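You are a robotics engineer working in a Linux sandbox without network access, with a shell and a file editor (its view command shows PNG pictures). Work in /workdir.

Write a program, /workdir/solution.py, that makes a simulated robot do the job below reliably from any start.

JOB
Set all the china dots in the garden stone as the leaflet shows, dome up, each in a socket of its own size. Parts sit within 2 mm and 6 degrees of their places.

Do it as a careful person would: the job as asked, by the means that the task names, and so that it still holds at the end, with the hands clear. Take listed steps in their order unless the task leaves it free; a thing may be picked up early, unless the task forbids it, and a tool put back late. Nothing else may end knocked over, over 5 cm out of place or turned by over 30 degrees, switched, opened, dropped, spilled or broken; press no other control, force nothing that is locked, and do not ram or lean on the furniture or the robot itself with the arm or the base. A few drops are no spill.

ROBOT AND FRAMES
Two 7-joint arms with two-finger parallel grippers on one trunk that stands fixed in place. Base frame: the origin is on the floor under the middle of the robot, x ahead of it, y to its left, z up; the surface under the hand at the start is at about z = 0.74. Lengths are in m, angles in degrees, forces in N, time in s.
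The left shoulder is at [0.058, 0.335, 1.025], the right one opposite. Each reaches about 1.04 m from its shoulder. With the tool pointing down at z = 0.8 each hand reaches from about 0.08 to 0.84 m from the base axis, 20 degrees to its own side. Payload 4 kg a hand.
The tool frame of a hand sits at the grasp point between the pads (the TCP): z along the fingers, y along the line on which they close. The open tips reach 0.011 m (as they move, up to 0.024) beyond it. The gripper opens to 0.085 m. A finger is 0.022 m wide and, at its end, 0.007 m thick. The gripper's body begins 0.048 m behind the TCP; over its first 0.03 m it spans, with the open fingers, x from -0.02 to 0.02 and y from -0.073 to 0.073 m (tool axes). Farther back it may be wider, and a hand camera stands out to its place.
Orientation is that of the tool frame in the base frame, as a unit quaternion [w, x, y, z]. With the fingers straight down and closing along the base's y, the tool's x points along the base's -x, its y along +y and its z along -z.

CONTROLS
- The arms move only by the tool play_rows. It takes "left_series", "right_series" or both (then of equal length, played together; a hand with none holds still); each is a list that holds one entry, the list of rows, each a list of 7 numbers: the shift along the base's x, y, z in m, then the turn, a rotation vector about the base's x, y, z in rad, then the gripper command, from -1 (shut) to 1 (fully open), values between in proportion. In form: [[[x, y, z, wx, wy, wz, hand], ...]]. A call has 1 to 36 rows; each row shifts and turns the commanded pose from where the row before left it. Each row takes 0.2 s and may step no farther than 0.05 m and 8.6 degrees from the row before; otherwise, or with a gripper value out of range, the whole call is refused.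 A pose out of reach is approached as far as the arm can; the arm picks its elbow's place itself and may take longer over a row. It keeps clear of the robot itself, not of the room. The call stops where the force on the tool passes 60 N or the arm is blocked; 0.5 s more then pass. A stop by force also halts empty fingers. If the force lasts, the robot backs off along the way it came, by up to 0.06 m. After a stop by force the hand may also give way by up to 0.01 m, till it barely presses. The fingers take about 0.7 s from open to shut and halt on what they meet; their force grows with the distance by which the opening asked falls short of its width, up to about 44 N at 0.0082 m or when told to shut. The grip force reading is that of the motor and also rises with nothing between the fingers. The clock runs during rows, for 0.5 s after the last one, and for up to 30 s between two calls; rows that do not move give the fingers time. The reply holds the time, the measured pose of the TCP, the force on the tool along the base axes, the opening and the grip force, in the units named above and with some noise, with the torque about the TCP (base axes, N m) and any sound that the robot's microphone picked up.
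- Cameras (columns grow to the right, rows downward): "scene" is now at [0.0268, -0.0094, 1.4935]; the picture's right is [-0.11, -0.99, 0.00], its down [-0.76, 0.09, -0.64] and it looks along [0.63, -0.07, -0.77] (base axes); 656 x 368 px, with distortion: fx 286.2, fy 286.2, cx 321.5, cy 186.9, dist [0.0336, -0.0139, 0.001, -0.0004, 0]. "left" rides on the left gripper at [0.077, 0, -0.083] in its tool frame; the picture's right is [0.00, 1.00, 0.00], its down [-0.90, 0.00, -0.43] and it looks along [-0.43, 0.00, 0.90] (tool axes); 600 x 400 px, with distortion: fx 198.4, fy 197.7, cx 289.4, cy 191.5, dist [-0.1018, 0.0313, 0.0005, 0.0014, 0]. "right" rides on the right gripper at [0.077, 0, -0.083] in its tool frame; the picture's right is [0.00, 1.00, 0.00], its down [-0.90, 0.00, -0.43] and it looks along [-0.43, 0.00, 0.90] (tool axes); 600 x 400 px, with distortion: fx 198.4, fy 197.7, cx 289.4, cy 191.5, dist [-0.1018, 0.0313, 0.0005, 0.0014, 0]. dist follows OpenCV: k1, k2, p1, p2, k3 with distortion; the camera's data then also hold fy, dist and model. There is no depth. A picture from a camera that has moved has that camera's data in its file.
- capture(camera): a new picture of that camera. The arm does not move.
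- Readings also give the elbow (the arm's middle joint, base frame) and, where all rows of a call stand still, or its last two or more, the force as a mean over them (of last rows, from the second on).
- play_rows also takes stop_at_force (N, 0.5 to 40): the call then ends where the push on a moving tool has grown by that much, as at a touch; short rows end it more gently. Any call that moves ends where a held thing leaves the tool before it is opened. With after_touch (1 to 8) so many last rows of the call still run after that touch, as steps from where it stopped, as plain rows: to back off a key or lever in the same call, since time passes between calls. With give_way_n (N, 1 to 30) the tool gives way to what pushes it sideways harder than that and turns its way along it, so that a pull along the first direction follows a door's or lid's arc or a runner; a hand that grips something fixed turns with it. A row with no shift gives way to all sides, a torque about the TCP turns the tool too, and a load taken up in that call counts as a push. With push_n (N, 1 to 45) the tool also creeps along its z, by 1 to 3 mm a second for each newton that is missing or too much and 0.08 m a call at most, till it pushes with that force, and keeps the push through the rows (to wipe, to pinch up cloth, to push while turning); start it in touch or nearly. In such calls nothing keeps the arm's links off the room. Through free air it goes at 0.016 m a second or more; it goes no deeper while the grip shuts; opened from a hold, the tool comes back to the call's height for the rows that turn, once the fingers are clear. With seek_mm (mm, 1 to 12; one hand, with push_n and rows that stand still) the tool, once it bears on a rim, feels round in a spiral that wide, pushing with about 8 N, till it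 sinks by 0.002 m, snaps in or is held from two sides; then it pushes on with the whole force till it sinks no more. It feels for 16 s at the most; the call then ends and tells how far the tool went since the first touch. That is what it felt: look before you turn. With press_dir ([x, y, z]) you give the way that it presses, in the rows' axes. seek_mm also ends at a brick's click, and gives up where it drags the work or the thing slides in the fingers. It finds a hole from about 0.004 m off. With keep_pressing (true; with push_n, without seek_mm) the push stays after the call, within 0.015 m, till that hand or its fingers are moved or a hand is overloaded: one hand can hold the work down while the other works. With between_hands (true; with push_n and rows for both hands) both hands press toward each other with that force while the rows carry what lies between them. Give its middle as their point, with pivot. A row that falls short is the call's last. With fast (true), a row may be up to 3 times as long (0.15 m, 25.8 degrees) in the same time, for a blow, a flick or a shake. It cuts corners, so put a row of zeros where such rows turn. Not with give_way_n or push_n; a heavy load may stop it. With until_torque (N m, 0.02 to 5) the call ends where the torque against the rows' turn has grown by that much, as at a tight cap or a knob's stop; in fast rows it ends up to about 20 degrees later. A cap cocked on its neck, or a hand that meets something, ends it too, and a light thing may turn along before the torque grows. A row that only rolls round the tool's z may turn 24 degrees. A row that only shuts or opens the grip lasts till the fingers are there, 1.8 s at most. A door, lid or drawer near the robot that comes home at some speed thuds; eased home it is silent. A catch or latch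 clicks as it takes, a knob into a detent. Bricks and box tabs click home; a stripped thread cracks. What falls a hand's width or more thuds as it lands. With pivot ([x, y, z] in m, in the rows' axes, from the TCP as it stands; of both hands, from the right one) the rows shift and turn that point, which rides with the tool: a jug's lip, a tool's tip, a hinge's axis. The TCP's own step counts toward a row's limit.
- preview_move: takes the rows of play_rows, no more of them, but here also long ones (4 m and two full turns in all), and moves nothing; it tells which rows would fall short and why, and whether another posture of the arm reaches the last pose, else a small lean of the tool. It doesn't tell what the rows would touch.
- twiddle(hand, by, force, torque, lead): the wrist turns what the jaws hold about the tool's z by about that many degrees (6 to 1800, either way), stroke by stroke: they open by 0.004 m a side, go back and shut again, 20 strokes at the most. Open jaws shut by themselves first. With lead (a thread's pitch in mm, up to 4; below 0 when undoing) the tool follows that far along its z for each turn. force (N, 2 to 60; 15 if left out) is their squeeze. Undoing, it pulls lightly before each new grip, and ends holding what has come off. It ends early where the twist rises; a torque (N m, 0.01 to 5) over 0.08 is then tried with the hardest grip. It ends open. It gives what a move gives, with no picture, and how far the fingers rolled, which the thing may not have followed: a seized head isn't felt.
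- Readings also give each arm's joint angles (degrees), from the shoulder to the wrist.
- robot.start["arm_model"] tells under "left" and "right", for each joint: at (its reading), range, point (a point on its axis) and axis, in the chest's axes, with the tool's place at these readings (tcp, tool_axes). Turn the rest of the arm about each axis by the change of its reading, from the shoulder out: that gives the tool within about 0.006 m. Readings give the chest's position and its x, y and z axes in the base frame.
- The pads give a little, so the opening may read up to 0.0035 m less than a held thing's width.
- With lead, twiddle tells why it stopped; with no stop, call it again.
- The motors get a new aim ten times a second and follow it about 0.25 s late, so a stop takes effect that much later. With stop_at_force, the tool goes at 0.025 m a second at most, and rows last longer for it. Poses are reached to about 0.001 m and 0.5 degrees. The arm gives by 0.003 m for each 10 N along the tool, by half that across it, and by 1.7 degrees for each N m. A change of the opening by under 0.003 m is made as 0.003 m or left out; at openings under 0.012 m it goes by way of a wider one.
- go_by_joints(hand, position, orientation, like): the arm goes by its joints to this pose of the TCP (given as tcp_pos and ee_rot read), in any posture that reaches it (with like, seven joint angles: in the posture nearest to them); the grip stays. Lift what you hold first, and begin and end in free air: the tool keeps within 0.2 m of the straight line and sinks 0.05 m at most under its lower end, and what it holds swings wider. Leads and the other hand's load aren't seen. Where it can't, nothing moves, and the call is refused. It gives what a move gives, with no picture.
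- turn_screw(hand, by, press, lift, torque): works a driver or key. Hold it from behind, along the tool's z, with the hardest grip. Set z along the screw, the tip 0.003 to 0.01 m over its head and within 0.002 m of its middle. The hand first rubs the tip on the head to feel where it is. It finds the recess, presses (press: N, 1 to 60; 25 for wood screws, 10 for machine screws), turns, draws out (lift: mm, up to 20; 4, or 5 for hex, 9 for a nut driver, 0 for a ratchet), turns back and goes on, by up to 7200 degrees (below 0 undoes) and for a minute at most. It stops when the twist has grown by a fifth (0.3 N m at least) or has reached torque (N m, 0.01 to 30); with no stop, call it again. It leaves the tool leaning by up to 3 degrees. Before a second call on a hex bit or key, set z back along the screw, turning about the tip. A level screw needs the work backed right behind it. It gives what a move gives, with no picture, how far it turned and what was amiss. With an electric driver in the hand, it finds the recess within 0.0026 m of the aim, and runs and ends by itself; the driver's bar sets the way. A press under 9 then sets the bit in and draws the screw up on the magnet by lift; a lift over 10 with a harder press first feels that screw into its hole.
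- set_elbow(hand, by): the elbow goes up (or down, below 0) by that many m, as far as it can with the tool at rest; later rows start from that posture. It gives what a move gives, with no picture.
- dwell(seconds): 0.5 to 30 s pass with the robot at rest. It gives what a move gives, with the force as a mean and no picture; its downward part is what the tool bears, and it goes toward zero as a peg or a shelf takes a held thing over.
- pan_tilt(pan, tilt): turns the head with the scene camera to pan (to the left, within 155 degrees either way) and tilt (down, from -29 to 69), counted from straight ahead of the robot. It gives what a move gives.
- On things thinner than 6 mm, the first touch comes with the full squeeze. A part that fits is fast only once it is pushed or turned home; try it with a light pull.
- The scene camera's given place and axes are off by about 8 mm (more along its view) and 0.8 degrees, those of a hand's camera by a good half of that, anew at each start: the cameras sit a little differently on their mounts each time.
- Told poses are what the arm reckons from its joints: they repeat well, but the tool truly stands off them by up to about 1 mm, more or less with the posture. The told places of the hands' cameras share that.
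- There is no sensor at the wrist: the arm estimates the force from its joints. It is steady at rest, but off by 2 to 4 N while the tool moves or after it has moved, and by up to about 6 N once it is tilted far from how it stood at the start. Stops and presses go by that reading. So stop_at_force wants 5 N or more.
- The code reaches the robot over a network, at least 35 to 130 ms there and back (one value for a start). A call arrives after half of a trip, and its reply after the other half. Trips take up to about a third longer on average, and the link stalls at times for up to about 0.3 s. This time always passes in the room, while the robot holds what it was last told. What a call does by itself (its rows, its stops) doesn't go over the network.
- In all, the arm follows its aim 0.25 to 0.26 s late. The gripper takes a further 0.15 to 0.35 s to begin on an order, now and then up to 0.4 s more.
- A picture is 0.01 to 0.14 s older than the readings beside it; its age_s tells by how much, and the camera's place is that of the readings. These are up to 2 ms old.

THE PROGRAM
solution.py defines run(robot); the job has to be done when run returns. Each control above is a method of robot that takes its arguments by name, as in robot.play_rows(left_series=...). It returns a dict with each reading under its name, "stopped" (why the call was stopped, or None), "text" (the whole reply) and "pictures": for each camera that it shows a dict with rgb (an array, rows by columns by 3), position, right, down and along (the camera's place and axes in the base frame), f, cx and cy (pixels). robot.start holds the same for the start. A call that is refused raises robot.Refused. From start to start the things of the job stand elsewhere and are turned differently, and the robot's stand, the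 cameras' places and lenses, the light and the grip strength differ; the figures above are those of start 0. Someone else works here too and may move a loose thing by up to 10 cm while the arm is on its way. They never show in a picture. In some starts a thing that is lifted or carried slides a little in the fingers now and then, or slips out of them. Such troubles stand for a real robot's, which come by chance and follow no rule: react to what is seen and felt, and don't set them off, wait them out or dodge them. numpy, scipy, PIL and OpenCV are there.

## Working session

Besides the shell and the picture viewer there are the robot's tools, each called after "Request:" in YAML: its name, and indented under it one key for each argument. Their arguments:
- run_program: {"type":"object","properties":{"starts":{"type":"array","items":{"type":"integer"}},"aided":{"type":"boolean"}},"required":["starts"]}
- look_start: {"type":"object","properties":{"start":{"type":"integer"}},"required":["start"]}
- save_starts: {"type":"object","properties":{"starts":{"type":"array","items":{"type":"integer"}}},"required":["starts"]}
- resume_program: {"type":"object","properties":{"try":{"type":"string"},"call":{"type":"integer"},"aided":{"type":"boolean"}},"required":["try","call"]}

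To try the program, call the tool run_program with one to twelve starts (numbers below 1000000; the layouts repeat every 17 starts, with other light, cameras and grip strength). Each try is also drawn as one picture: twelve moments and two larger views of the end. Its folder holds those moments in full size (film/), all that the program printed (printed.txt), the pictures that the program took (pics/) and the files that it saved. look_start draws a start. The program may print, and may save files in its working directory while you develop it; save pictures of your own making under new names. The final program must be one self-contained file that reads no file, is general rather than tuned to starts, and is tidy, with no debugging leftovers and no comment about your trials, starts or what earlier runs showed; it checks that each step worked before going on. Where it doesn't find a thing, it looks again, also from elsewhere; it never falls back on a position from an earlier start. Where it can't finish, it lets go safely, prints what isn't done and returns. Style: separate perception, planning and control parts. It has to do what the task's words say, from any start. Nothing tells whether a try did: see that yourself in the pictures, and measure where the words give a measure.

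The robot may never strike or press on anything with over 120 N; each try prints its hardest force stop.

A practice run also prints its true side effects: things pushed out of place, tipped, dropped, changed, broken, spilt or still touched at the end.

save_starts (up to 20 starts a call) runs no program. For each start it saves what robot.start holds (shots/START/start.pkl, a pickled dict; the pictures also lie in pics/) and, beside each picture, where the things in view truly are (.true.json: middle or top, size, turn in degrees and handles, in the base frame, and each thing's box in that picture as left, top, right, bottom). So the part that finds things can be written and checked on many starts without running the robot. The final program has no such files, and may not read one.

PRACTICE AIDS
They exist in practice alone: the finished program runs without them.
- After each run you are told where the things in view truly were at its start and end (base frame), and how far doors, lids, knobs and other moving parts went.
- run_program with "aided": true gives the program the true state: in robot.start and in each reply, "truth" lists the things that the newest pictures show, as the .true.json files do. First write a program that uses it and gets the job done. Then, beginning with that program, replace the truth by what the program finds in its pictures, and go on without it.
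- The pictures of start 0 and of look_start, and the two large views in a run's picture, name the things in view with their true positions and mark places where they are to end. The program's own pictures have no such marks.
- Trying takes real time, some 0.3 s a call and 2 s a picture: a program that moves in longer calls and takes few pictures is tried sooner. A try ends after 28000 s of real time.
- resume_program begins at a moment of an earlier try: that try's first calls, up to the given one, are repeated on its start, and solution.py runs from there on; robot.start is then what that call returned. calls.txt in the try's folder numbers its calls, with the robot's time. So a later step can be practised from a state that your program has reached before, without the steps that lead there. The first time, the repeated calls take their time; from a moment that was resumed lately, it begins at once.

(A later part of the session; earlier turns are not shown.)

View /tmp/a.png

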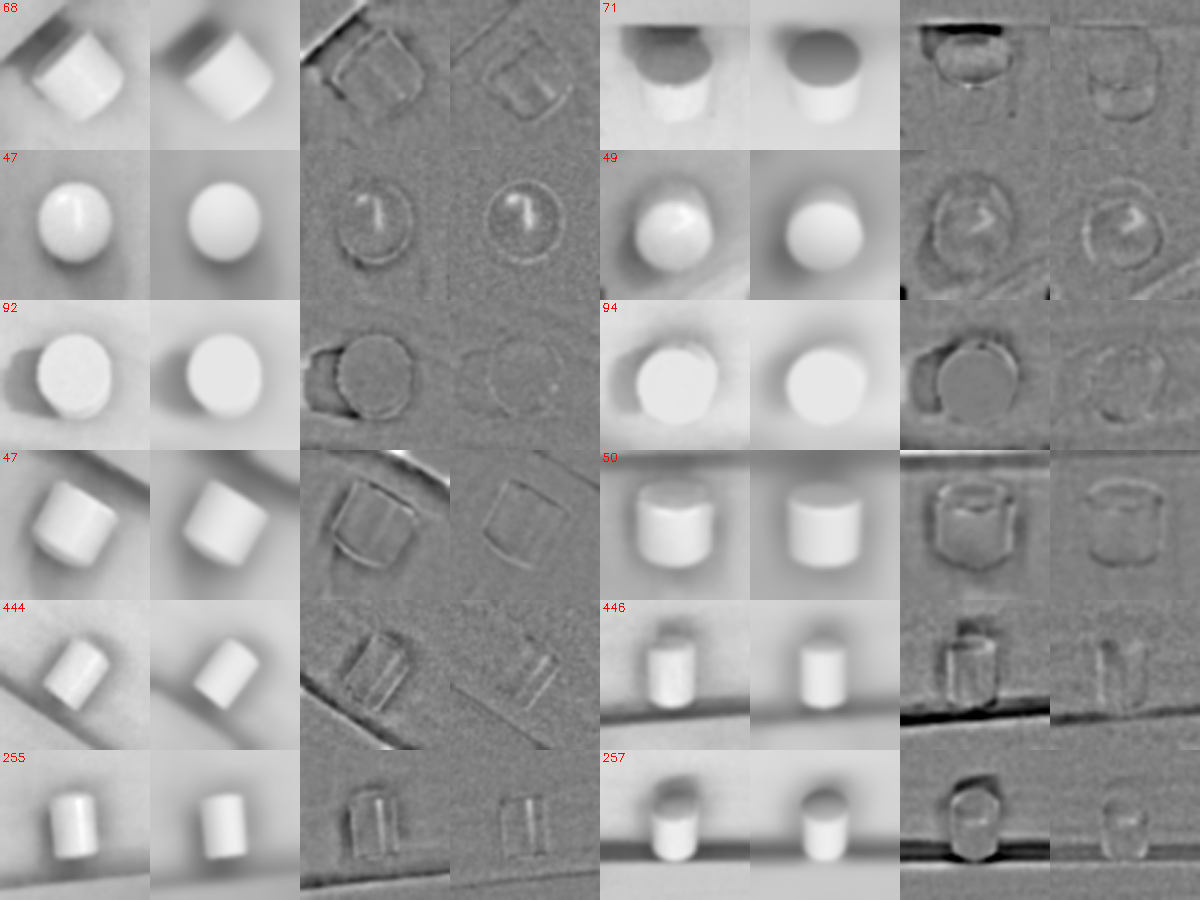

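```bash
cd /workdir && ls -la . src dev && cat build.sh && wc -l src/*.py dev/*.py && cat src/a_model.py
```

```text
.:
total 136
drwxr-xr-x 11 agent agent  4096 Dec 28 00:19 .
drwxr-xr-x 22 root  root   4096 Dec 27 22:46 ..
drwxr-xr-x  2 agent agent  4096 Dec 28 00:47 __pycache__
-rwxr-xr-x  1 agent agent   265 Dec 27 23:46 build.sh
drwxr-xr-x  2 agent agent  4096 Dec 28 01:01 dev
drwxr-xr-x  2 agent agent  4096 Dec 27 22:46 pics
drwxr-xr-x 36 agent agent  4096 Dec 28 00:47 runs
drwxr-xr-x 19 agent agent  4096 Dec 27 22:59 shots
-rw-r--r--  1 agent agent 85716 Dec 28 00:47 solution.py
drwxr-xr-x  2 agent agent  4096 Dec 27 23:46 src
drwxr-xr-x  2 agent agent  4096 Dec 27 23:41 src_v0
drwxr-xr-x  2 agent agent  4096 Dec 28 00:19 src_v1
drwxr-xr-x  3 agent agent  4096 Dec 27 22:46 start0
-rw-r--r--  1 agent agent   479 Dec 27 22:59 tt.py

dev:
total 220
drwxr-xr-x  2 agent agent  4096 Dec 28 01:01 .
drwxr-xr-x 11 agent agent  4096 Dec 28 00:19 ..
-rw-r--r--  1 agent agent  1527 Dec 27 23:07 ba.pkl
-rw-r--r--  1 agent agent  2158 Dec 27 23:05 ba.py
-rw-r--r--  1 agent agent  3872 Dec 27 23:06 ba2.py
-rw-r--r--  1 agent agent  1550 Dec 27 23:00 base.py
-rw-r--r--  1 agent agent   191 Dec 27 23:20 data.py
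-rw-r--r--  1 agent agent  1102 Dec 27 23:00 e1.py
-rw-r--r--  1 agent agent  2285 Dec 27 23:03 e2.py
-rw-r--r--  1 agent agent  1832 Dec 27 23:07 e3.py
-rw-r--r--  1 agent agent   760 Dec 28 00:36 endview.py
-rw-r--r--  1 agent agent  1494 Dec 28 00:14 fk.py
-rw-r--r--  1 agent agent  4699 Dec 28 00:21 hooks.py
-rw-r--r--  1 agent agent  1681 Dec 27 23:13 lay.py
-rw-r--r--  1 agent agent 78483 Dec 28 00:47 lib.py
-rw-r--r--  1 agent agent 33397 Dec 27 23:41 lib_v0.py
-rw-r--r--  1 agent agent   361 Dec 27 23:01 mont.py
-rw-r--r--  1 agent agent  7967 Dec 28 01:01 photo.py
-rw-r--r--  1 agent agent  2754 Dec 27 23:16 rec.py
-rw-r--r--  1 agent agent  3432 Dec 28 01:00 rl.py
-rw-r--r--  1 agent agent  2435 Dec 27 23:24 t_fit.py
-rw-r--r--  1 agent agent  1799 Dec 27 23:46 t_plan.py
-rw-r--r--  1 agent agent  1477 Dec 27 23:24 t_sight.py
-rw-r--r--  1 agent agent  3484 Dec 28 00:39 x_flip.py
-rw-r--r--  1 agent agent  2534 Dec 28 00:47 x_flip2.py
-rw-r--r--  1 agent agent  1284 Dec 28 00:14 x_park.py

src:
total 92
drwxr-xr-x  2 agent agent  4096 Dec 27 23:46 .
drwxr-xr-x 11 agent agent  4096 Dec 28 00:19 ..
-rw-r--r--  1 agent agent 10690 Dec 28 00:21 a_model.py
-rw-r--r--  1 agent agent 11462 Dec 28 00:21 b_stone.py
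-rw-r--r--  1 agent agent 14386 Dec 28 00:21 c_dots.py
-rw-r--r--  1 agent agent 15737 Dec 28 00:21 d_plan.py
-rw-r--r--  1 agent agent  6325 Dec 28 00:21 e_arm.py
-rw-r--r--  1 agent agent 19883 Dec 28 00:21 f_job.py
#!/bin/sh
cd /workdir; cat src/a_model.py src/b_stone.py src/c_dots.py src/d_plan.py src/e_arm.py src/f_job.py > dev/lib.py
if [ "$1" = final ]; then cp dev/lib.py solution.py; else cat dev/lib.py dev/hooks.py $1 > solution.py; fi
python3 -m py_compile solution.py
   276 src/a_model.py
   237 src/b_stone.py
   280 src/c_dots.py
   312 src/d_plan.py
   135 src/e_arm.py
   426 src/f_job.py
    35 dev/ba.py
    68 dev/ba2.py
    27 dev/base.py
     6 dev/data.py
    20 dev/e1.py
    41 dev/e2.py
    35 dev/e3.py
    11 dev/endview.py
    25 dev/fk.py
    75 dev/hooks.py
    23 dev/lay.py
  1666 dev/lib.py
   751 dev/lib_v0.py
     7 dev/mont.py
   128 dev/photo.py
    48 dev/rec.py
    58 dev/rl.py
    35 dev/t_fit.py
    33 dev/t_plan.py
    22 dev/t_sight.py
    61 dev/x_flip.py
    44 dev/x_flip2.py
    18 dev/x_park.py
  4903 total
"""Set the china dots in the garden stone, dome up, in the leaflet's order (largest first).

Parts of this file: model, perception, planning, control, and the job that uses them.
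Lengths are in m, angles in degrees, places in the robot's base frame unless said otherwise.
"""
from copy import copy
from dataclasses import dataclass, field, replace
from functools import cached_property, lru_cache
from itertools import product

import cv2
import numpy as np
from scipy.spatial.transform import Rotation

# ======================================================================================
# Model: the kit, the work place and the robot's hands
# ======================================================================================

MM = 0.001
UP = np.array([0.0, 0.0, 1.0])


def mirrored(*quarter):
    """Rows (x, y, value) of a pattern with two mirror axes, from one quarter of it in mm."""
    rows = {(sx * x * MM, sy * y * MM, value) for x, y, value in quarter for sx in (1, -1) for sy in (1, -1)}
    return np.array(sorted(rows))


# Dots by size, in the order of the leaflet's steps: a plain shank under a shallow dome.
SIZE_NAMES = ("largest", "large", "medium", "small", "smallest")
RADII = np.array([12.0, 10.3, 8.8, 7.6, 6.5]) * MM
SHANK = 19.0 * MM
DOME_RISE = 0.32                        # of the radius
FOOT_CHAMFER = 1.0 * MM

# The stone's frame: origin in the middle of its top, y along its length, x away from the robot.
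STONE_HALF = np.array([0.106, 0.165])
PAINTED_DISCS = mirrored((0, 0, 31.5 * MM), (72.3, 0, 18.7 * MM), (0, 86.7, 25.6 * MM), (40.1, 16.6, 8.4 * MM),
                         (16.6, 40.1, 8.4 * MM), (51.9, 44.9, 7.9 * MM))
SOCKETS = mirrored((0, 128.7, 0), (25.9, 117.6, 1), (38.3, 95.9, 2), (37.0, 73.5, 3), (27.1, 56.2, 4))
PAINT_RISE = 0.4 * MM
SOCKET_DEPTH = 8.0 * MM

# What surrounds the stone, in its frame, as (x from, x to, y from, y to).
BOARD = (-0.12, 0.18, -0.40, 0.40)
TABLE = (-0.385, 0.40, -0.63, 0.63)
LEAFLET = (0.194, 0.40, -0.22, 0.22)
LEAFLET_HEIGHT, LEAFLET_SLOPE = 0.32, 0.2
SIDE_WALL_Y = -0.65
BOARD_BELOW_STONE = 28.0 * MM
TABLE_BELOW_STONE = 37.0 * MM
NOMINAL_TABLE_Z = 0.74

HANDS = ("left", "right")
OUTWARD = {"left": 1.0, "right": -1.0}
SHOULDERS = {hand: np.array([0.058, 0.335 * OUTWARD[hand], 1.025]) for hand in HANDS}
UPPER_ARM, FOREARM, TCP_TO_WRIST = 0.421, 0.314, 0.309
CAMERA_IN_TOOL = np.array([0.077, 0.0, -0.083])
FULL_OPENING = 0.085
FINGER_HALF_WIDTH = 11.0 * MM


def unit(vector):
    return vector / np.linalg.norm(vector, axis=-1, keepdims=True)


def heading(angle):
    """The level unit vector at this angle from the base's x."""
    return np.array([np.cos(np.radians(angle)), np.sin(np.radians(angle)), 0.0])


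def azimuth(vector):
    return float(np.degrees(np.arctan2(vector[1], vector[0])))


def wrapped(angle):
    return (angle + 180.0) % 360.0 - 180.0


def angle_between(first, second):
    return float(np.degrees(np.arccos(np.clip(unit(first) @ unit(second), -1.0, 1.0))))


def level_distance(first, second):
    return float(np.hypot(*(first - second)[:2]))


def about_z(angle):
    return np.column_stack([heading(angle), heading(angle + 90.0), UP])


def across(axis):
    """Two unit vectors at right angles to a unit axis and to each other."""
    first = unit(np.cross(axis, UP if abs(axis[2]) < 0.9 else heading(0.0)))
    return first, np.cross(axis, first)


def tip_reach(opening):
    """How far the finger tips stand beyond the TCP: they swing on links."""
    link = 56.8 * MM
    return 24.0 * MM - link + np.sqrt(link ** 2 - (opening / 2 - 5.4 * MM) ** 2)


def box_points(x, y, z, pitch=1.0):
    """Points that fill a box, given by its three spans, at most a pitch apart."""
    spans = [np.linspace(low, high, int(np.ceil(abs(high - low) / pitch)) + 1) for low, high in (x, y, z)]
    return np.stack(np.meshgrid(*spans), axis=-1).reshape(-1, 3)


def loft(sections, pitch):
    """Points of a solid through sections (z, half width along x, y from, y to), from its front end back."""
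    sections = np.array(sections)
    heights = np.linspace(sections[0, 0], sections[-1, 0], int(np.ceil(np.ptp(sections[:, 0]) / pitch)) + 1)
    half, inner, outer = (np.interp(-heights, -sections[:, 0], column) for column in sections.T[1:])
    return np.vstack([box_points((-w, w), (a, b), (z, z), pitch) for z, w, a, b in zip(heights, half, inner, outer)])


@lru_cache(maxsize=64)
def gripper_solids(opening, play=0.0):
    """The fingers, their links and the palm as convex sets of points in the tool's frame.

    They take in the room that each finger needs to open by a further play.
    """
    tip, pad, out, half = tip_reach(opening), opening / 2, opening / 2 + play, FINGER_HALF_WIDTH
    finger = loft([(tip, half, pad, out + 0.0075), (tip - 0.008, half, pad, out + 0.0075),
                   (tip - 0.016, half, pad, out + 0.013), (tip - 0.036, half, pad, out + 0.017)], 4.5 * MM)
    links = loft([(tip - 0.039, 0.017, pad, out + 0.02), (tip - 0.048, 0.017, pad, out + 0.032),
                  (-0.065, 0.017, 0.008, 0.073), (-0.08, 0.017, 0.005, 0.073)], 0.018)
    palm = box_points((-0.0375, 0.0375), (-0.043, 0.043), (-0.08, -0.064), 0.019)
    return [solid * [1, side, 1] for solid in (finger, links) for side in (1, -1)] + [palm]


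@lru_cache(maxsize=64)
def hand_points(opening, play):
    """All of a hand, with its camera and wrist, as points in the tool's frame."""
    camera = box_points((0.05, 0.105), (-0.065, 0.065), (-0.12, -0.07), 0.019)
    wrist = box_points((-0.05, 0.05), (-0.05, 0.05), (-TCP_TO_WRIST - 0.05, -0.11), 0.05)
    return np.vstack([*gripper_solids(opening, play), camera, wrist])


@dataclass(frozen=True)
class Pose:
    """A tool pose with the closing line level.

    yaw is the way the hand camera faces, not wrapped, so that it also tells the way round for
    the wrist. lean is the fingers' angle from straight down towards that side.
    """
    position: np.ndarray
    yaw: float
    lean: float = 0.0

    @cached_property
    def axes(self):
        (cos_yaw, sin_yaw, _), (cos_lean, sin_lean, _) = heading(self.yaw), heading(self.lean)
        return np.array([[-cos_yaw * cos_lean, -sin_yaw, cos_yaw * sin_lean],
                         [-sin_yaw * cos_lean, cos_yaw, sin_yaw * sin_lean],
                         [-sin_lean, 0.0, -cos_lean]])

    @classmethod
    def bringing(cls, point_in_tool, place, yaw, lean):
        """The pose with this yaw and lean that brings a point of the tool to a place."""
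        return cls(place - cls(place, yaw, lean).axes @ point_in_tool, yaw, lean)

    def to_base(self, points_in_tool):
        return points_in_tool @ self.axes.T + self.position

    def shifted(self, shift):
        return replace(self, position=self.position + shift)

    def at_height(self, z):
        return self.shifted((z - self.position[2]) * UP)

    def towards(self, other, part):
        return Pose(self.position + part * (other.position - self.position),
                    self.yaw + part * (other.yaw - self.yaw), self.lean + part * (other.lean - self.lean))


@dataclass(frozen=True)
class StonePose:
    origin: np.ndarray
    yaw: float

    def to_base(self, local):
        return local @ about_z(self.yaw).T + self.origin

    def to_local(self, points):
        return (points - self.origin) @ about_z(self.yaw)

    def socket(self, index):
        """The middle of a socket's mouth."""
        return self.to_base(np.array([*SOCKETS[index, :2], 0.0]))


@dataclass(eq=False)
class Dot:
    middle: np.ndarray                  # of the shank
    axis: np.ndarray                    # from the foot to the dome
    size: int
    sunk: float = 0.0                   # how much of the shank is hidden in a socket
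    doubt: float = np.inf               # of the best look at it so far
    failed: list = field(default_factory=list)      # (hand, pose) of the picks that came to nothing
    turns: int = 0                      # how often the job has turned to it

    @property
    def radius(self):
        return RADII[self.size]

    @property
    def foot(self):
        return self.middle - self.axis * SHANK / 2

    @property
    def tilt(self):
        return angle_between(self.axis, UP)

    def become(self, seen, doubt):
        self.middle, self.axis, self.size, self.sunk, self.doubt = seen.middle, seen.axis, seen.size, seen.sunk, doubt

    def moved(self, axes, shift):
        return replace(self, middle=axes @ self.middle + shift, axis=axes @ self.axis)


def in_box(local, box, margin=0.0):
    x, y = local[..., 0], local[..., 1]
    return (x > box[0] - margin) & (x < box[1] + margin) & (y > box[2] - margin) & (y < box[3] + margin)


def in_discs(local, discs, radii):
    return (np.linalg.norm(local[..., None, :2] - discs[:, :2], axis=-1) < radii).any(axis=-1)


def on_stone(local, margin=0.0):
    return np.linalg.norm(local[..., :2] / (STONE_HALF + margin), axis=-1) < 1.0


def resting_height(ground, axis, radius):
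    """The height of a dot's middle where it stands, lies or stands on its dome."""
    if abs(axis[2]) < 0.5:
        return ground + radius
    return ground + SHANK / 2 + (DOME_RISE * radius if axis[2] < 0 else 0.0)


@dataclass
class Bench:
    """What is known of the work place. frame is the stone's pose when it was first seen."""
    frame: StonePose
    stone: StonePose
    loose: list = field(default_factory=list)
    filled: set = field(default_factory=set)

    def height(self, points, margin=0.0):
        """The height under points, with the board and the stone grown by a margin."""
        below = np.where(in_box(self.frame.to_local(points), BOARD, margin), BOARD_BELOW_STONE, TABLE_BELOW_STONE)
        return self.stone.origin[2] - below * ~on_stone(self.stone.to_local(points), margin)

    def heights_near(self, point, margin=6 * MM):
        return sorted({float(self.height(point, m)) for m in (-margin, 0.0, margin)})

    def seated(self, socket):
        """The dot as it sits in this socket."""
        middle = self.stone.socket(socket) + (SHANK / 2 - SOCKET_DEPTH) * UP
        return Dot(middle, UP, int(SOCKETS[socket, 2]), SOCKET_DEPTH)

    def dots(self):
        return self.loose + [self.seated(socket) for socket in self.filled]

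    def free_sockets(self, size=None):
        return [socket for socket, row in enumerate(SOCKETS) if size in (None, row[2]) and socket not in self.filled]

    def surplus(self, size):
        """How many more loose dots of a size are known than there are sockets for."""
        return sum(dot.size == size for dot in self.loose) - len(self.free_sockets(size))

    def is_on_stone(self, dot):
        return dot.middle[2] > self.stone.origin[2]
```

```bash
cd /workdir && cat src/c_dots.py && cat dev/photo.py
```

```text
# ---- the dots ------------------------------------------------------------------------

def blueness(view):
    """Blue against yellow, whatever the light: china lies between the wood and the stone."""
    logs = np.log(cv2.GaussianBlur(view.rgb, (0, 0), 0.6) + 4.0)
    return logs[..., 2] - 0.5 * (logs[..., 0] + logs[..., 1])


@dataclass(eq=False)
class Sighting:
    """A white blob in a view that may be a dot."""
    view: View
    place: np.ndarray
    radius: float

    @property
    def slant(self):
        return float(self.view.slant(self.place))

    @property
    def doubt(self):
        """Grows with the distance and the slant that the blob is seen from."""
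        return float(np.linalg.norm(self.place - self.view.origin) * np.hypot(1.0, self.slant))

    def miss(self, point):
        """How far a point lies from the line of sight."""
        return float(np.linalg.norm(np.cross(unit(self.place - self.view.origin), point - self.view.origin)))


PITCH = 1.25 * MM
STEEPEST_SLANT = 1.25


def rectified(view, z):
    """A grid on the level z under the camera: (points, their pixels, slants, whether seen well)."""
    foot = np.array([*view.origin[:2], z])
    grid = level_grid(foot, min(STEEPEST_SLANT * (view.origin[2] - z) + 0.03, 0.36), PITCH)
    pixels = view.project(grid)
    return grid, pixels, view.slant(grid), view.shows(pixels)


def disc_kernel(diameter):
    return cv2.getStructuringElement(cv2.MORPH_ELLIPSE, (2 * round(diameter / PITCH / 2) + 1,) * 2)


def sight_dots_on_wood(view, bench):
    """Blobs that are whiter than the wood round them."""
    grid, pixels, slant, seen = rectified(view, bench.stone.origin[2] - BOARD_BELOW_STONE + 0.015)
    blue = sample(blueness(view), pixels)
    light = np.log(np.maximum(sample(view.grey, pixels), 8.0))
    local = bench.frame.to_local(grid)
    stone_top = np.array([[*(STONE_HALF * heading(a)[:2]), 0.0] for a in range(0, 360, 10)])
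    stone = bench.stone.to_base(np.vstack([stone_top, stone_top - BOARD_BELOW_STONE * UP]))
    wood = seen & in_box(local, TABLE, -0.012) & ~in_box(local, LEAFLET, -0.002) & view.without([stone]).shows(pixels, 0.0)
    blue = np.where(wood, blue, 1.0).astype(np.float32)
    ground = cv2.dilate(cv2.erode(cv2.GaussianBlur(blue, (0, 0), 0.8), disc_kernel(0.032)), disc_kernel(0.032))
    whiter = np.clip(blue - ground, 0.0, 0.4) * wood * (ground < 0.5)
    smooth = cv2.GaussianBlur(whiter, (0, 0), 3 * MM / PITCH)
    tops = (smooth >= cv2.dilate(smooth, disc_kernel(0.02))) & (smooth > 0.135) & (slant < STEEPEST_SLANT)
    sightings = []
    for i, j in zip(*np.nonzero(tops)):
        near = np.s_[max(i - 24, 0):i + 25, max(j - 24, 0):j + 25]
        mask = cv2.morphologyEx((whiter[near] > 0.45 * smooth[i, j]).astype(np.uint8), cv2.MORPH_OPEN, disc_kernel(0.006))
        labels = cv2.connectedComponents(mask)[1]
        label = labels[i - near[0].start, j - near[1].start]
        if not label:
            continue
        blob = labels == label
        area = blob.sum() * PITCH ** 2
        sweep = 0.5 * SHANK * slant[i, j]
        radius = (np.sqrt(sweep ** 2 + np.pi * area) - sweep) / np.pi
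        brighter = np.percentile(light[near][blob], 80) - np.median(light[near][wood[near]])
        place = grid[near][blob].mean(axis=0)
        known = any(np.linalg.norm(other.place - place) < 4 * MM for other in sightings)
        if 3 * MM < radius < 18 * MM and brighter > -0.12 and not known:
            sightings.append(Sighting(view, place, float(radius)))
    return sightings


def sight_dots_on_stone(view, bench):
    """Blobs that are white where the stone should be bare."""
    grid = level_grid(bench.stone.origin, STONE_HALF[1], PITCH)
    pixels, local = view.project(grid), bench.stone.to_local(grid)
    seen = view.without([dot_surface(bench.seated(socket)) for socket in bench.filled]).shows(pixels, 2.0)
    painted = in_discs(local, PAINTED_DISCS, PAINTED_DISCS[:, 2] + 2.5 * MM)
    bare = seen & on_stone(local, -6 * MM) & ~painted & (view.slant(grid) < STEEPEST_SLANT)
    if bare.sum() < 1000:
        return []
    light, blue = np.log(np.maximum(sample(view.grey, pixels), 8.0)), sample(blueness(view), pixels)
    white = bare & (light > np.median(light[bare]) + 0.3) & (blue < np.median(blue[bare]) - 0.15)
    count, labels = cv2.connectedComponents(cv2.morphologyEx(white.astype(np.uint8), cv2.MORPH_OPEN, disc_kernel(0.005)))
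    blobs = [grid[labels == label] for label in range(1, count)]
    return [Sighting(view, view.on_level(view.project(blob.mean(axis=0)), bench.stone.origin[2] + 0.01),
                     float(np.sqrt(len(blob) / np.pi) * PITCH)) for blob in blobs if len(blob) * PITCH ** 2 > 30 * MM ** 2]


def dot_surface(dot, radius=None):
    """Rings of points on a dot: its chamfered foot, its shank and its dome."""
    r = dot.radius if radius is None else radius
    rings = [(dot.sunk, r - FOOT_CHAMFER), (max(dot.sunk, FOOT_CHAMFER), r)]
    rings += [(SHANK + DOME_RISE * r * (1 - part ** 2) ** 0.7, part * r) for part in (1.0, 0.95, 0.8, 0.55, 0.2)]
    angles = np.linspace(0, 2 * np.pi, 36, endpoint=False)[:, None]
    first, second = across(dot.axis)
    circle = np.cos(angles) * first + np.sin(angles) * second
    return np.vstack([dot.foot + up * dot.axis + wide * circle for up, wide in rings])


def silhouette(view, surface, count=48):
    """Evenly spread points of a convex surface on its outline: (points, outward normals in the picture)."""
    pixels = view.project(surface)
    corners = cv2.convexHull(pixels.astype(np.float32), returnPoints=False)[:, 0]
    corners = np.append(corners, corners[0])
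    sides = np.diff(pixels[corners], axis=0)
    run = np.concatenate([[0.0], np.cumsum(np.linalg.norm(sides, axis=1))])
    at = (np.arange(count) + 0.5) / count * run[-1]
    side = np.searchsorted(run, at) - 1
    part = ((at - run[side]) / (run[side + 1] - run[side]))[:, None]
    points = surface[corners[side]] * (1 - part) + surface[corners[side + 1]] * part
    normals = unit(sides[side])[:, ::-1] * [1.0, -1.0]
    return points, normals * np.sign(np.sum(normals * (pixels[corners[side]] - pixels.mean(axis=0))))


class Contrast:
    """What tells a dot from its ground in one view: nearness to the china's colour, and lightness."""

    def __init__(self, view, place):
        self.view = view
        blue = blueness(view)
        spots = view.project(level_grid(place, 6 * MM, 1.5 * MM))
        light, colour = sample(view.grey, spots), sample(blue, spots)
        china = np.median(colour[light >= np.percentile(light, 60)])
        likeness = -np.minimum(np.abs(blue - china - 0.02), 0.3)
        self.image = np.dstack([likeness, np.log(view.grey + 8.0)]).astype(np.float32)

    def edges(self, pixels, normals, reach):
        """Offsets to the dot's edge along the normals and their weights."""
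        offsets, falls = profiles_across(self.image, pixels, normals, reach)
        colour, light = falls[..., 0], falls[..., 1]
        if reach > 2.0:
            response = colour + 0.1 * np.maximum(light, 0.0)
        else:
            response = 1.5 * np.maximum(colour, 0.0) + np.maximum(light, 0.0) + 0.7 * np.maximum(-light, 0.0)
            response *= 0.4
        offset, strength = peaks(offsets, response)
        return offset, np.clip(strength / 0.04, 0.0, 1.0) ** 2 * self.view.shows(pixels, 1.5)


@dataclass
class DotFit:
    dot: Dot
    radius: float
    supports: np.ndarray                # how much of the outline lies on edges in each view, 0 to 1

    @property
    def support(self):
        return float(self.supports.mean())


def refine_dot(contrasts, dot, radius, reaches, spread, home_z):
    """Pull a dot's outline onto the edges in all views.

    spread: how far the middle (x, y, z in mm), the axis (sideways, then up, in degrees) and the
    radius (mm) may stray. The middle's height is drawn to home_z(radius).
    """
    first_axis = dot.axis
    sideways, upward = across(first_axis)
    x = np.array([*dot.middle / MM, 0.0, 0.0, radius / MM])
    home = x.copy()

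    def dot_at(y):
        axis = unit(first_axis + np.tan(np.radians(y[3])) * sideways + np.tan(np.radians(y[4])) * upward)
        return replace(dot, middle=y[:3] * MM, axis=axis)

    def traced(reach):
        now, found = dot_at(x), []
        surface = dot_surface(now, x[5] * MM)
        for contrast in contrasts:
            points, normals = silhouette(contrast.view, surface)
            pixels = contrast.view.project(points)
            offset, weight = contrast.edges(pixels, normals, reach)
            gradient = np.einsum("pk,jpk->pj", normals, contrast.view.project(points + MM * np.eye(3)[:, None]) - pixels)
            arm = (points - now.middle) / MM
            radial = (arm - np.outer(arm @ now.axis, now.axis)) / x[5]
            turns = [np.cross(np.cross(now.axis, way), arm) * np.pi / 180 for way in (sideways, upward)]
            slopes = np.column_stack([gradient, *(np.sum(gradient * move, axis=1) for move in (*turns, radial))])
            found.append((slopes, offset, weight, contrast.view.shows(pixels, 1.5)))
        return (np.concatenate(column) for column in zip(*found))

    for reach in reaches:
        slopes, offset, weight, _ = traced(reach)
        home[2] = home_z(x[5] * MM) / MM
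        start = x
        x = robust_step(lambda y: slopes @ (y - start) - offset, x, spread, 0.1 + 0.25 * reach, weight, home)
        x[5] = np.clip(x[5], 4.0, 15.0)
    _, offset, weight, seen = (np.reshape(column, (len(contrasts), -1)) for column in traced(1.5))
    on_edges = np.sum(np.sqrt(weight) * np.exp(-(offset / 0.5) ** 2), axis=1)
    return DotFit(dot_at(x), x[5] * MM, on_edges / np.maximum(seen.sum(axis=1), 0.5 * seen.shape[1]))


def fit_dot(bench, sighting, views):
    """The best account of a sighted dot in these views: its size, its place, and how it stands or lies."""
    contrasts = [Contrast(view, sighting.place) for view in views]
    first = sighting.view
    ray = sighting.place - first.origin
    rough = []
    for ground in bench.heights_near(sighting.place):
        for axis in [UP] + [heading(angle) for angle in range(0, 180, 30)]:
            radius = float(np.clip(sighting.radius, RADII[-1], RADII[0]))
            middle = first.origin + ray * (resting_height(ground, axis, radius) - first.origin[2]) / ray[2]
            spread = [9, 9, 1.0, 0.1 if axis[2] else 40, 0.1, 3]
            fit = refine_dot(contrasts, Dot(middle, axis, 0), radius, (6, 4, 3, 2, 1.5), spread,
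                             lambda r, g=ground, a=axis: resting_height(g, a, r))
            rough.append((fit, ground))
    rough.sort(key=lambda entry: -entry[0].support)
    fine = []
    for fit, ground in rough[:3] + [entry for entry in rough[3:] if entry[0].dot.tilt < 45][:1]:
        standing = fit.dot.tilt < 45
        for size in np.argsort(np.abs(RADII - fit.radius))[:2]:
            for axis in [UP] if standing else [fit.dot.axis, -fit.dot.axis]:
                middle = fit.dot.middle + (fit.dot.axis - axis) * DOME_RISE * fit.radius / 4
                spread = [9, 9, 0.5, 0.1 if standing else 20, 0.1, 0.01]
                fine.append(refine_dot(contrasts, Dot(middle, axis, int(size)), RADII[size], (2, 1.5, 1.5), spread,
                                       lambda r, g=ground, a=axis: resting_height(g, a, r)))
    return max(fine, key=lambda fit: fit.support)


def update_dots(bench, views):
    """Bring the list of loose dots up to date with what the views show; returns their sightings."""
    sightings = [s for view in views for s in sight_dots_on_wood(view, bench) + sight_dots_on_stone(view, bench)]
    sightings.sort(key=lambda s: s.doubt)

    def gone(dot):
        in_plain_view = any(view.slant(dot.middle) < 0.8 and view.shows(view.project(dot.middle), 20.0) for view in views)
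        return in_plain_view and all(s.miss(dot.middle) > 12 * MM for s in sightings)

    bench.loose = [dot for dot in bench.loose if not gone(dot)]
    for sighting in sightings:
        known = min(bench.loose, key=lambda dot: sighting.miss(dot.middle), default=None)
        if known and sighting.miss(known.middle) > known.radius + 4 * MM:
            known = None
        whole = sighting.view.shows(sighting.view.project(sighting.place), 15.0)
        if known and (sighting.doubt > 0.85 * known.doubt or not whole):
            continue
        alike = [s.view for s in sightings if s.miss(sighting.place) < 12 * MM and s.doubt < 1.5 * sighting.doubt]
        fit = fit_dot(bench, sighting, alike[:2])
        others = [dot for dot in bench.dots() if dot is not known]
        if fit.support > 0.3 and all(np.linalg.norm(fit.dot.middle - dot.middle) > 11 * MM for dot in others):
            if known is None:
                known = fit.dot
                bench.loose.append(known)
            known.become(fit.dot, sighting.doubt if whole else np.inf)
    return sightings


def foot_offset(view, dot, way):
    """How far along a level way a held dot's foot is seen from where it should be; None if it isn't seen.

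    The dark mouth of a socket has to lie behind the foot.
    """
    points, normals = silhouette(view, dot_surface(dot), 72)
    on_foot = ((points - dot.foot) @ dot.axis < 1.2 * FOOT_CHAMFER) & view.shows(view.project(points), 1.5)
    if on_foot.sum() < 5:
        return None
    shifts = np.arange(-6.0, 6.01, 0.1) * MM
    pixels = view.project(points[on_foot] + shifts[:, None, None] * way)
    inside, outside = (np.log(sample(view.grey, pixels + side * normals[on_foot]).clip(0) + 8.0) for side in (-0.7, 0.7))
    falls = np.clip(inside - outside, -0.2, 1.0).mean(axis=1)
    return float(shifts[falls.argmax()]) if falls.max() > 0.12 else None


def sits_in_socket(view, bench, socket):
    """Whether a view shows a dot standing straight and fully down in this socket."""
    dot = bench.seated(socket)
    fit = refine_dot([Contrast(view, dot.middle + SHANK / 2 * UP)], dot, dot.radius, (2.5, 1.5),
                     [3, 3, 0.01, 0.1, 0.1, 0.01], lambda radius: dot.middle[2])
    dome = sample(view.grey, view.project(level_grid(dot.middle + SHANK / 2 * UP, 3 * MM, MM)))
    paint = sample(view.grey, view.project(bench.stone.to_base(RIM_POINTS - 3 * MM * RIM_OUTWARD))[:, None])
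    return fit.support > 0.3 and level_distance(fit.dot.middle, dot.middle) < 2 * MM and np.median(dome) > 0.3 * np.percentile(paint, 75)


import sys; sys.path.insert(0,'/workdir/dev')
from rl import *
P=dict(shoulder=(0.35,0.9),soft=1.05,chroma=2.0,tol=0.035,bg=2.5,prior=1.0,rise=DOME_RISE,taper=0.0,chamfer=1.0)
def outline(dot, r):
    low, top, rise = dot.sunk - SHANK / 2, SHANK / 2, P['rise'] * r
    ch=P['chamfer']*MM; tp=P['taper']*MM
    return np.array([(low - 0.02 * MM, 0.0), (low, r - tp- ch), (low + ch, r-tp), (top, r),
                     (top + P['shoulder'][0] * rise, P['shoulder'][1] * r), (top + rise, 0.0)])

class Patch:
    """The part of a view round a dot, to be compared with drawings of the dot."""
    SHADING_SPREAD = np.array([10.0, 0.5, 0.2, 0.2, 0.3, 0.15, 0.15, 0.2])
    def __init__(self, view, place, fine):
        self.view = view
        centre = view.project(place)
        scale = np.linalg.norm(view.project(place + MM * np.array(across(unit(place - view.origin)))) - centre, axis=1).max()
        self.half = half = round(24 * scale)
        self.pixels = np.round(centre) + np.stack(np.meshgrid(*[np.arange(-half, half + 1.0)] * 2), axis=-1)
        self.seen = view.shows(self.pixels, 1.5).astype(np.float32)[..., None]
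        rgb = cv2.GaussianBlur(sample(view.rgb, self.pixels), (0, 0), 0.7 if fine else 1.5)
        yellow, blue = rgb[..., :2].mean(axis=2), rgb[..., 2]
        bright = np.percentile(yellow, 97)
        self.image = np.dstack([yellow, P['chroma'] * (blue - np.median(blue / (yellow + 1)) * yellow)]) / bright
        self.rays = view.rays(self.pixels).astype(np.float32)
        self.over = 2 if fine else 1
        self.rays = cv2.resize(self.rays, None, fx=self.over, fy=self.over)
        self.softness, self.ground_blur = (P['soft'], P['bg']) if fine else (1.7, 6.0)
        self.tolerance = P['tol'] if fine else 0.1

    def draw(self, dot, radius):
        frame = np.column_stack([*across(dot.axis), dot.axis])
        eye = (self.view.origin - dot.middle) @ frame
        near = self.rays @ unit(dot.middle - self.view.origin).astype(np.float32) > 1 - 0.5 * ((radius + 7 * MM) / np.linalg.norm(eye)) ** 2
        rays = self.rays[near] @ frame
        heights, radii = outline(dot, radius).T
        flare = np.diff(radii ** 2) / np.diff(heights)
        a = rays[:, 0] ** 2 + rays[:, 1] ** 2 + 1e-9
        b = rays[:, :2] @ eye[:2] - np.outer(flare / 2, rays[:, 2])
        c = eye[:2] @ eye[:2] - radii[:-1] ** 2 - flare * (eye[2] - heights[:-1])
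        root = np.sqrt(np.maximum(b * b - np.outer(c, a), 0.0))
        enter, leave = (-b - root) / a, (-b + root) / a
        hit = enter.max(axis=0) < leave.min(axis=0)
        points = eye + rays[hit] * enter.max(axis=0)[hit, None]
        x, y, z = frame @ unit(np.column_stack([2 * points[:, :2], -flare[enter[:, hit].argmax(axis=0)]])).T
        up = points @ frame[2] / SHANK
        near[near] = hit
        layers = np.zeros((*near.shape, 8), np.float32)
        layers[near] = np.column_stack([np.ones(len(z)), 1 - z, x, y, z * (1 - z), x * z, y * z, up * (1 - z)])
        return layers

    def soften(self, layers):
        return cv2.GaussianBlur(cv2.resize(layers, self.seen.shape[:2], interpolation=cv2.INTER_AREA), (0, 0), self.softness)

    def compare(self, dot, radius, nudged=()):
        """(cost, misses, slopes) """
        layers = self.soften(self.draw(dot, radius))
        bare = 1 - layers[..., :1]
        weight = self.seen
        spread = self.SHADING_SPREAD * P['prior']
        def ground(images):
            blur = lambda im: cv2.GaussianBlur(im, (0, 0), self.ground_blur).reshape(im.shape)
            return blur(weight * bare * images) / (blur(weight * bare * bare) + 1e-3)
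        for _ in range(2):
            stack = np.dstack([self.image, layers])
            grounds = ground(stack)
            rest = (stack - bare * grounds).reshape(-1, 10) / self.tolerance
            w = weight.reshape(-1, 1)
            A = rest[:, 2:]
            shading = np.linalg.solve(A.T @ (A * w) + np.diag(PRI / spread ** 2), A.T @ (rest[:, :2] * w))
            misses = rest[:, :2] - A @ shading
            square = np.sum(misses ** 2, axis=1).reshape(weight.shape)
            weight = self.seen / (1 + square)
        cost = float(np.sum(self.seen * np.log1p(square)) + PRI * np.sum((shading / spread[:, None]) ** 2))
        self.shading, self.misses, self.layers = shading, misses, layers
        if not nudged: return cost
        behind = grounds[..., :2] - grounds[..., 2:] @ shading
        mix = np.column_stack([shading, np.eye(8)[0]]).astype(np.float32)
        change = [self.soften(self.draw(d, r) @ mix) - layers @ mix for d, r in nudged]
        change = np.dstack([ch[..., :2] - ch[..., 2:] * behind for ch in change]).astype(np.float32)
        change = (change - bare * ground(change)).reshape(-1, 2 * len(nudged)) / self.tolerance
        w = weight.reshape(-1, 1)
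        change = change - A @ np.linalg.solve(A.T @ (A * w) + np.diag(PRI / spread ** 2), A.T @ (change * w))
        slopes = change.reshape(-1, len(nudged), 2)
        return cost, np.einsum("pic,pjc->ij", slopes * w[..., None], slopes), np.einsum("pic,pc->i", slopes, misses * w)

    def bare_cost(self):
        return self.compare(Dot(self.view.origin + UP, UP, 0), 0.01)
PRI=10.0
NUDGE = np.array([0.6, 0.6, 0.6, 3.0, 3.0, 0.4])
def refine(patches, dot, radius, rounds, spread, home_z, stiff=30.0):
    first_axis = dot.axis
    sideways, upward = across(first_axis)
    x = np.array([*dot.middle / MM, 0.0, 0.0, radius / MM]); home = x.copy()
    spread = np.array(spread, float); free = np.nonzero(spread)[0]
    def dot_at(y):
        axis = unit(first_axis + np.tan(np.radians(y[3])) * sideways + np.tan(np.radians(y[4])) * upward)
        return replace(dot, middle=y[:3] * MM, axis=axis), y[5] * MM
    prior = stiff * (NUDGE[free] / spread[free]) ** 2
    for _ in range(rounds):
        home[2] = home_z(x[5] * MM) / MM
        if not spread[2]: x[2] = home[2]
        nudged = [dot_at(x + NUDGE * np.eye(6)[i]) for i in free]
        _, H, g = (sum(c) for c in zip(*(p.compare(*dot_at(x), nudged) for p in patches)))
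        step = np.linalg.solve(H + np.diag(prior), g - prior * (x - home)[free] / NUDGE[free])
        x[free] += NUDGE[free] * np.clip(1.3*step, -5, 5)
        x[5] = np.clip(x[5], 5, 14)
        if np.abs(step).max() < 0.15: break
    costs = [p.compare(*dot_at(x)) for p in patches]
    return *dot_at(x), sum(costs) + float(np.sum(prior * ((x - home)[free] / NUDGE[free]) ** 2)), costs
def show(p, dot, r, text=''):
    p.compare(dot, r); n = p.seen.shape[0]
    y = p.image[..., 0]; m = p.misses.reshape(n, n, 2) * p.tolerance
    ims = [np.clip(y, 0, 1.1) / 1.1, np.clip(y - m[..., 0], 0, 1.1) / 1.1, np.clip(.5 + 3 * m[..., 0], 0, 1), np.clip(.5 + 3 * m[..., 1], 0, 1)]
    ims = [cv2.cvtColor(cv2.resize((i * 255).astype(np.uint8), (150, 150), interpolation=cv2.INTER_CUBIC), cv2.COLOR_GRAY2RGB) for i in ims]
    cv2.putText(ims[0], text, (2, 11), 0, .38, (255, 0, 0), 1)
    return np.hstack(ims)
if __name__ == '__main__':
    import time
    ims = []
    for s, ns in ((28, (68, 71)), (28, (47, 49)), (28, (92, 94)), (17, (47, 50)), (22, (444, 446)), (25, (255, 257))):
        R = Run(f'010_start{s}'); d = [f[2] for f in fits(R) if f[0] == ns[1]][0]; b = R.bench(ns[0]); g = float(b.height(d.middle))
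        ps = [Patch(R.view(n), d.middle, True) for n in ns]; res = []
        for ax in (d.axis, -d.axis):
            t = time.time(); sp = [9, 9, .7, 0, 0, 0] if ax[2] > .5 else [9, 9, 1, 20, 20, 0] if ax[2] < -.5 else [9, 9, .7, 20, 0, 0]
            o = refine(ps, replace(d, axis=ax), d.radius, 12, sp, lambda r: resting_height(g, ax, r)); res.append(o)
            print(s, ns, np.round(o[0].middle * 1e3, 1), round(o[0].tilt), round(azimuth(o[0].axis)), round(o[2]), np.round(o[3]), [round(p.bare_cost()) for p in ps], round(time.time() - t, 2))
        o = min(res, key=lambda o: o[2]); ims += [show(p, o[0], o[1], str(n)) for p, n in zip(ps, ns)]; print(np.round(ps[0].shading.T, 2))
    sheet(ims, 2)
```

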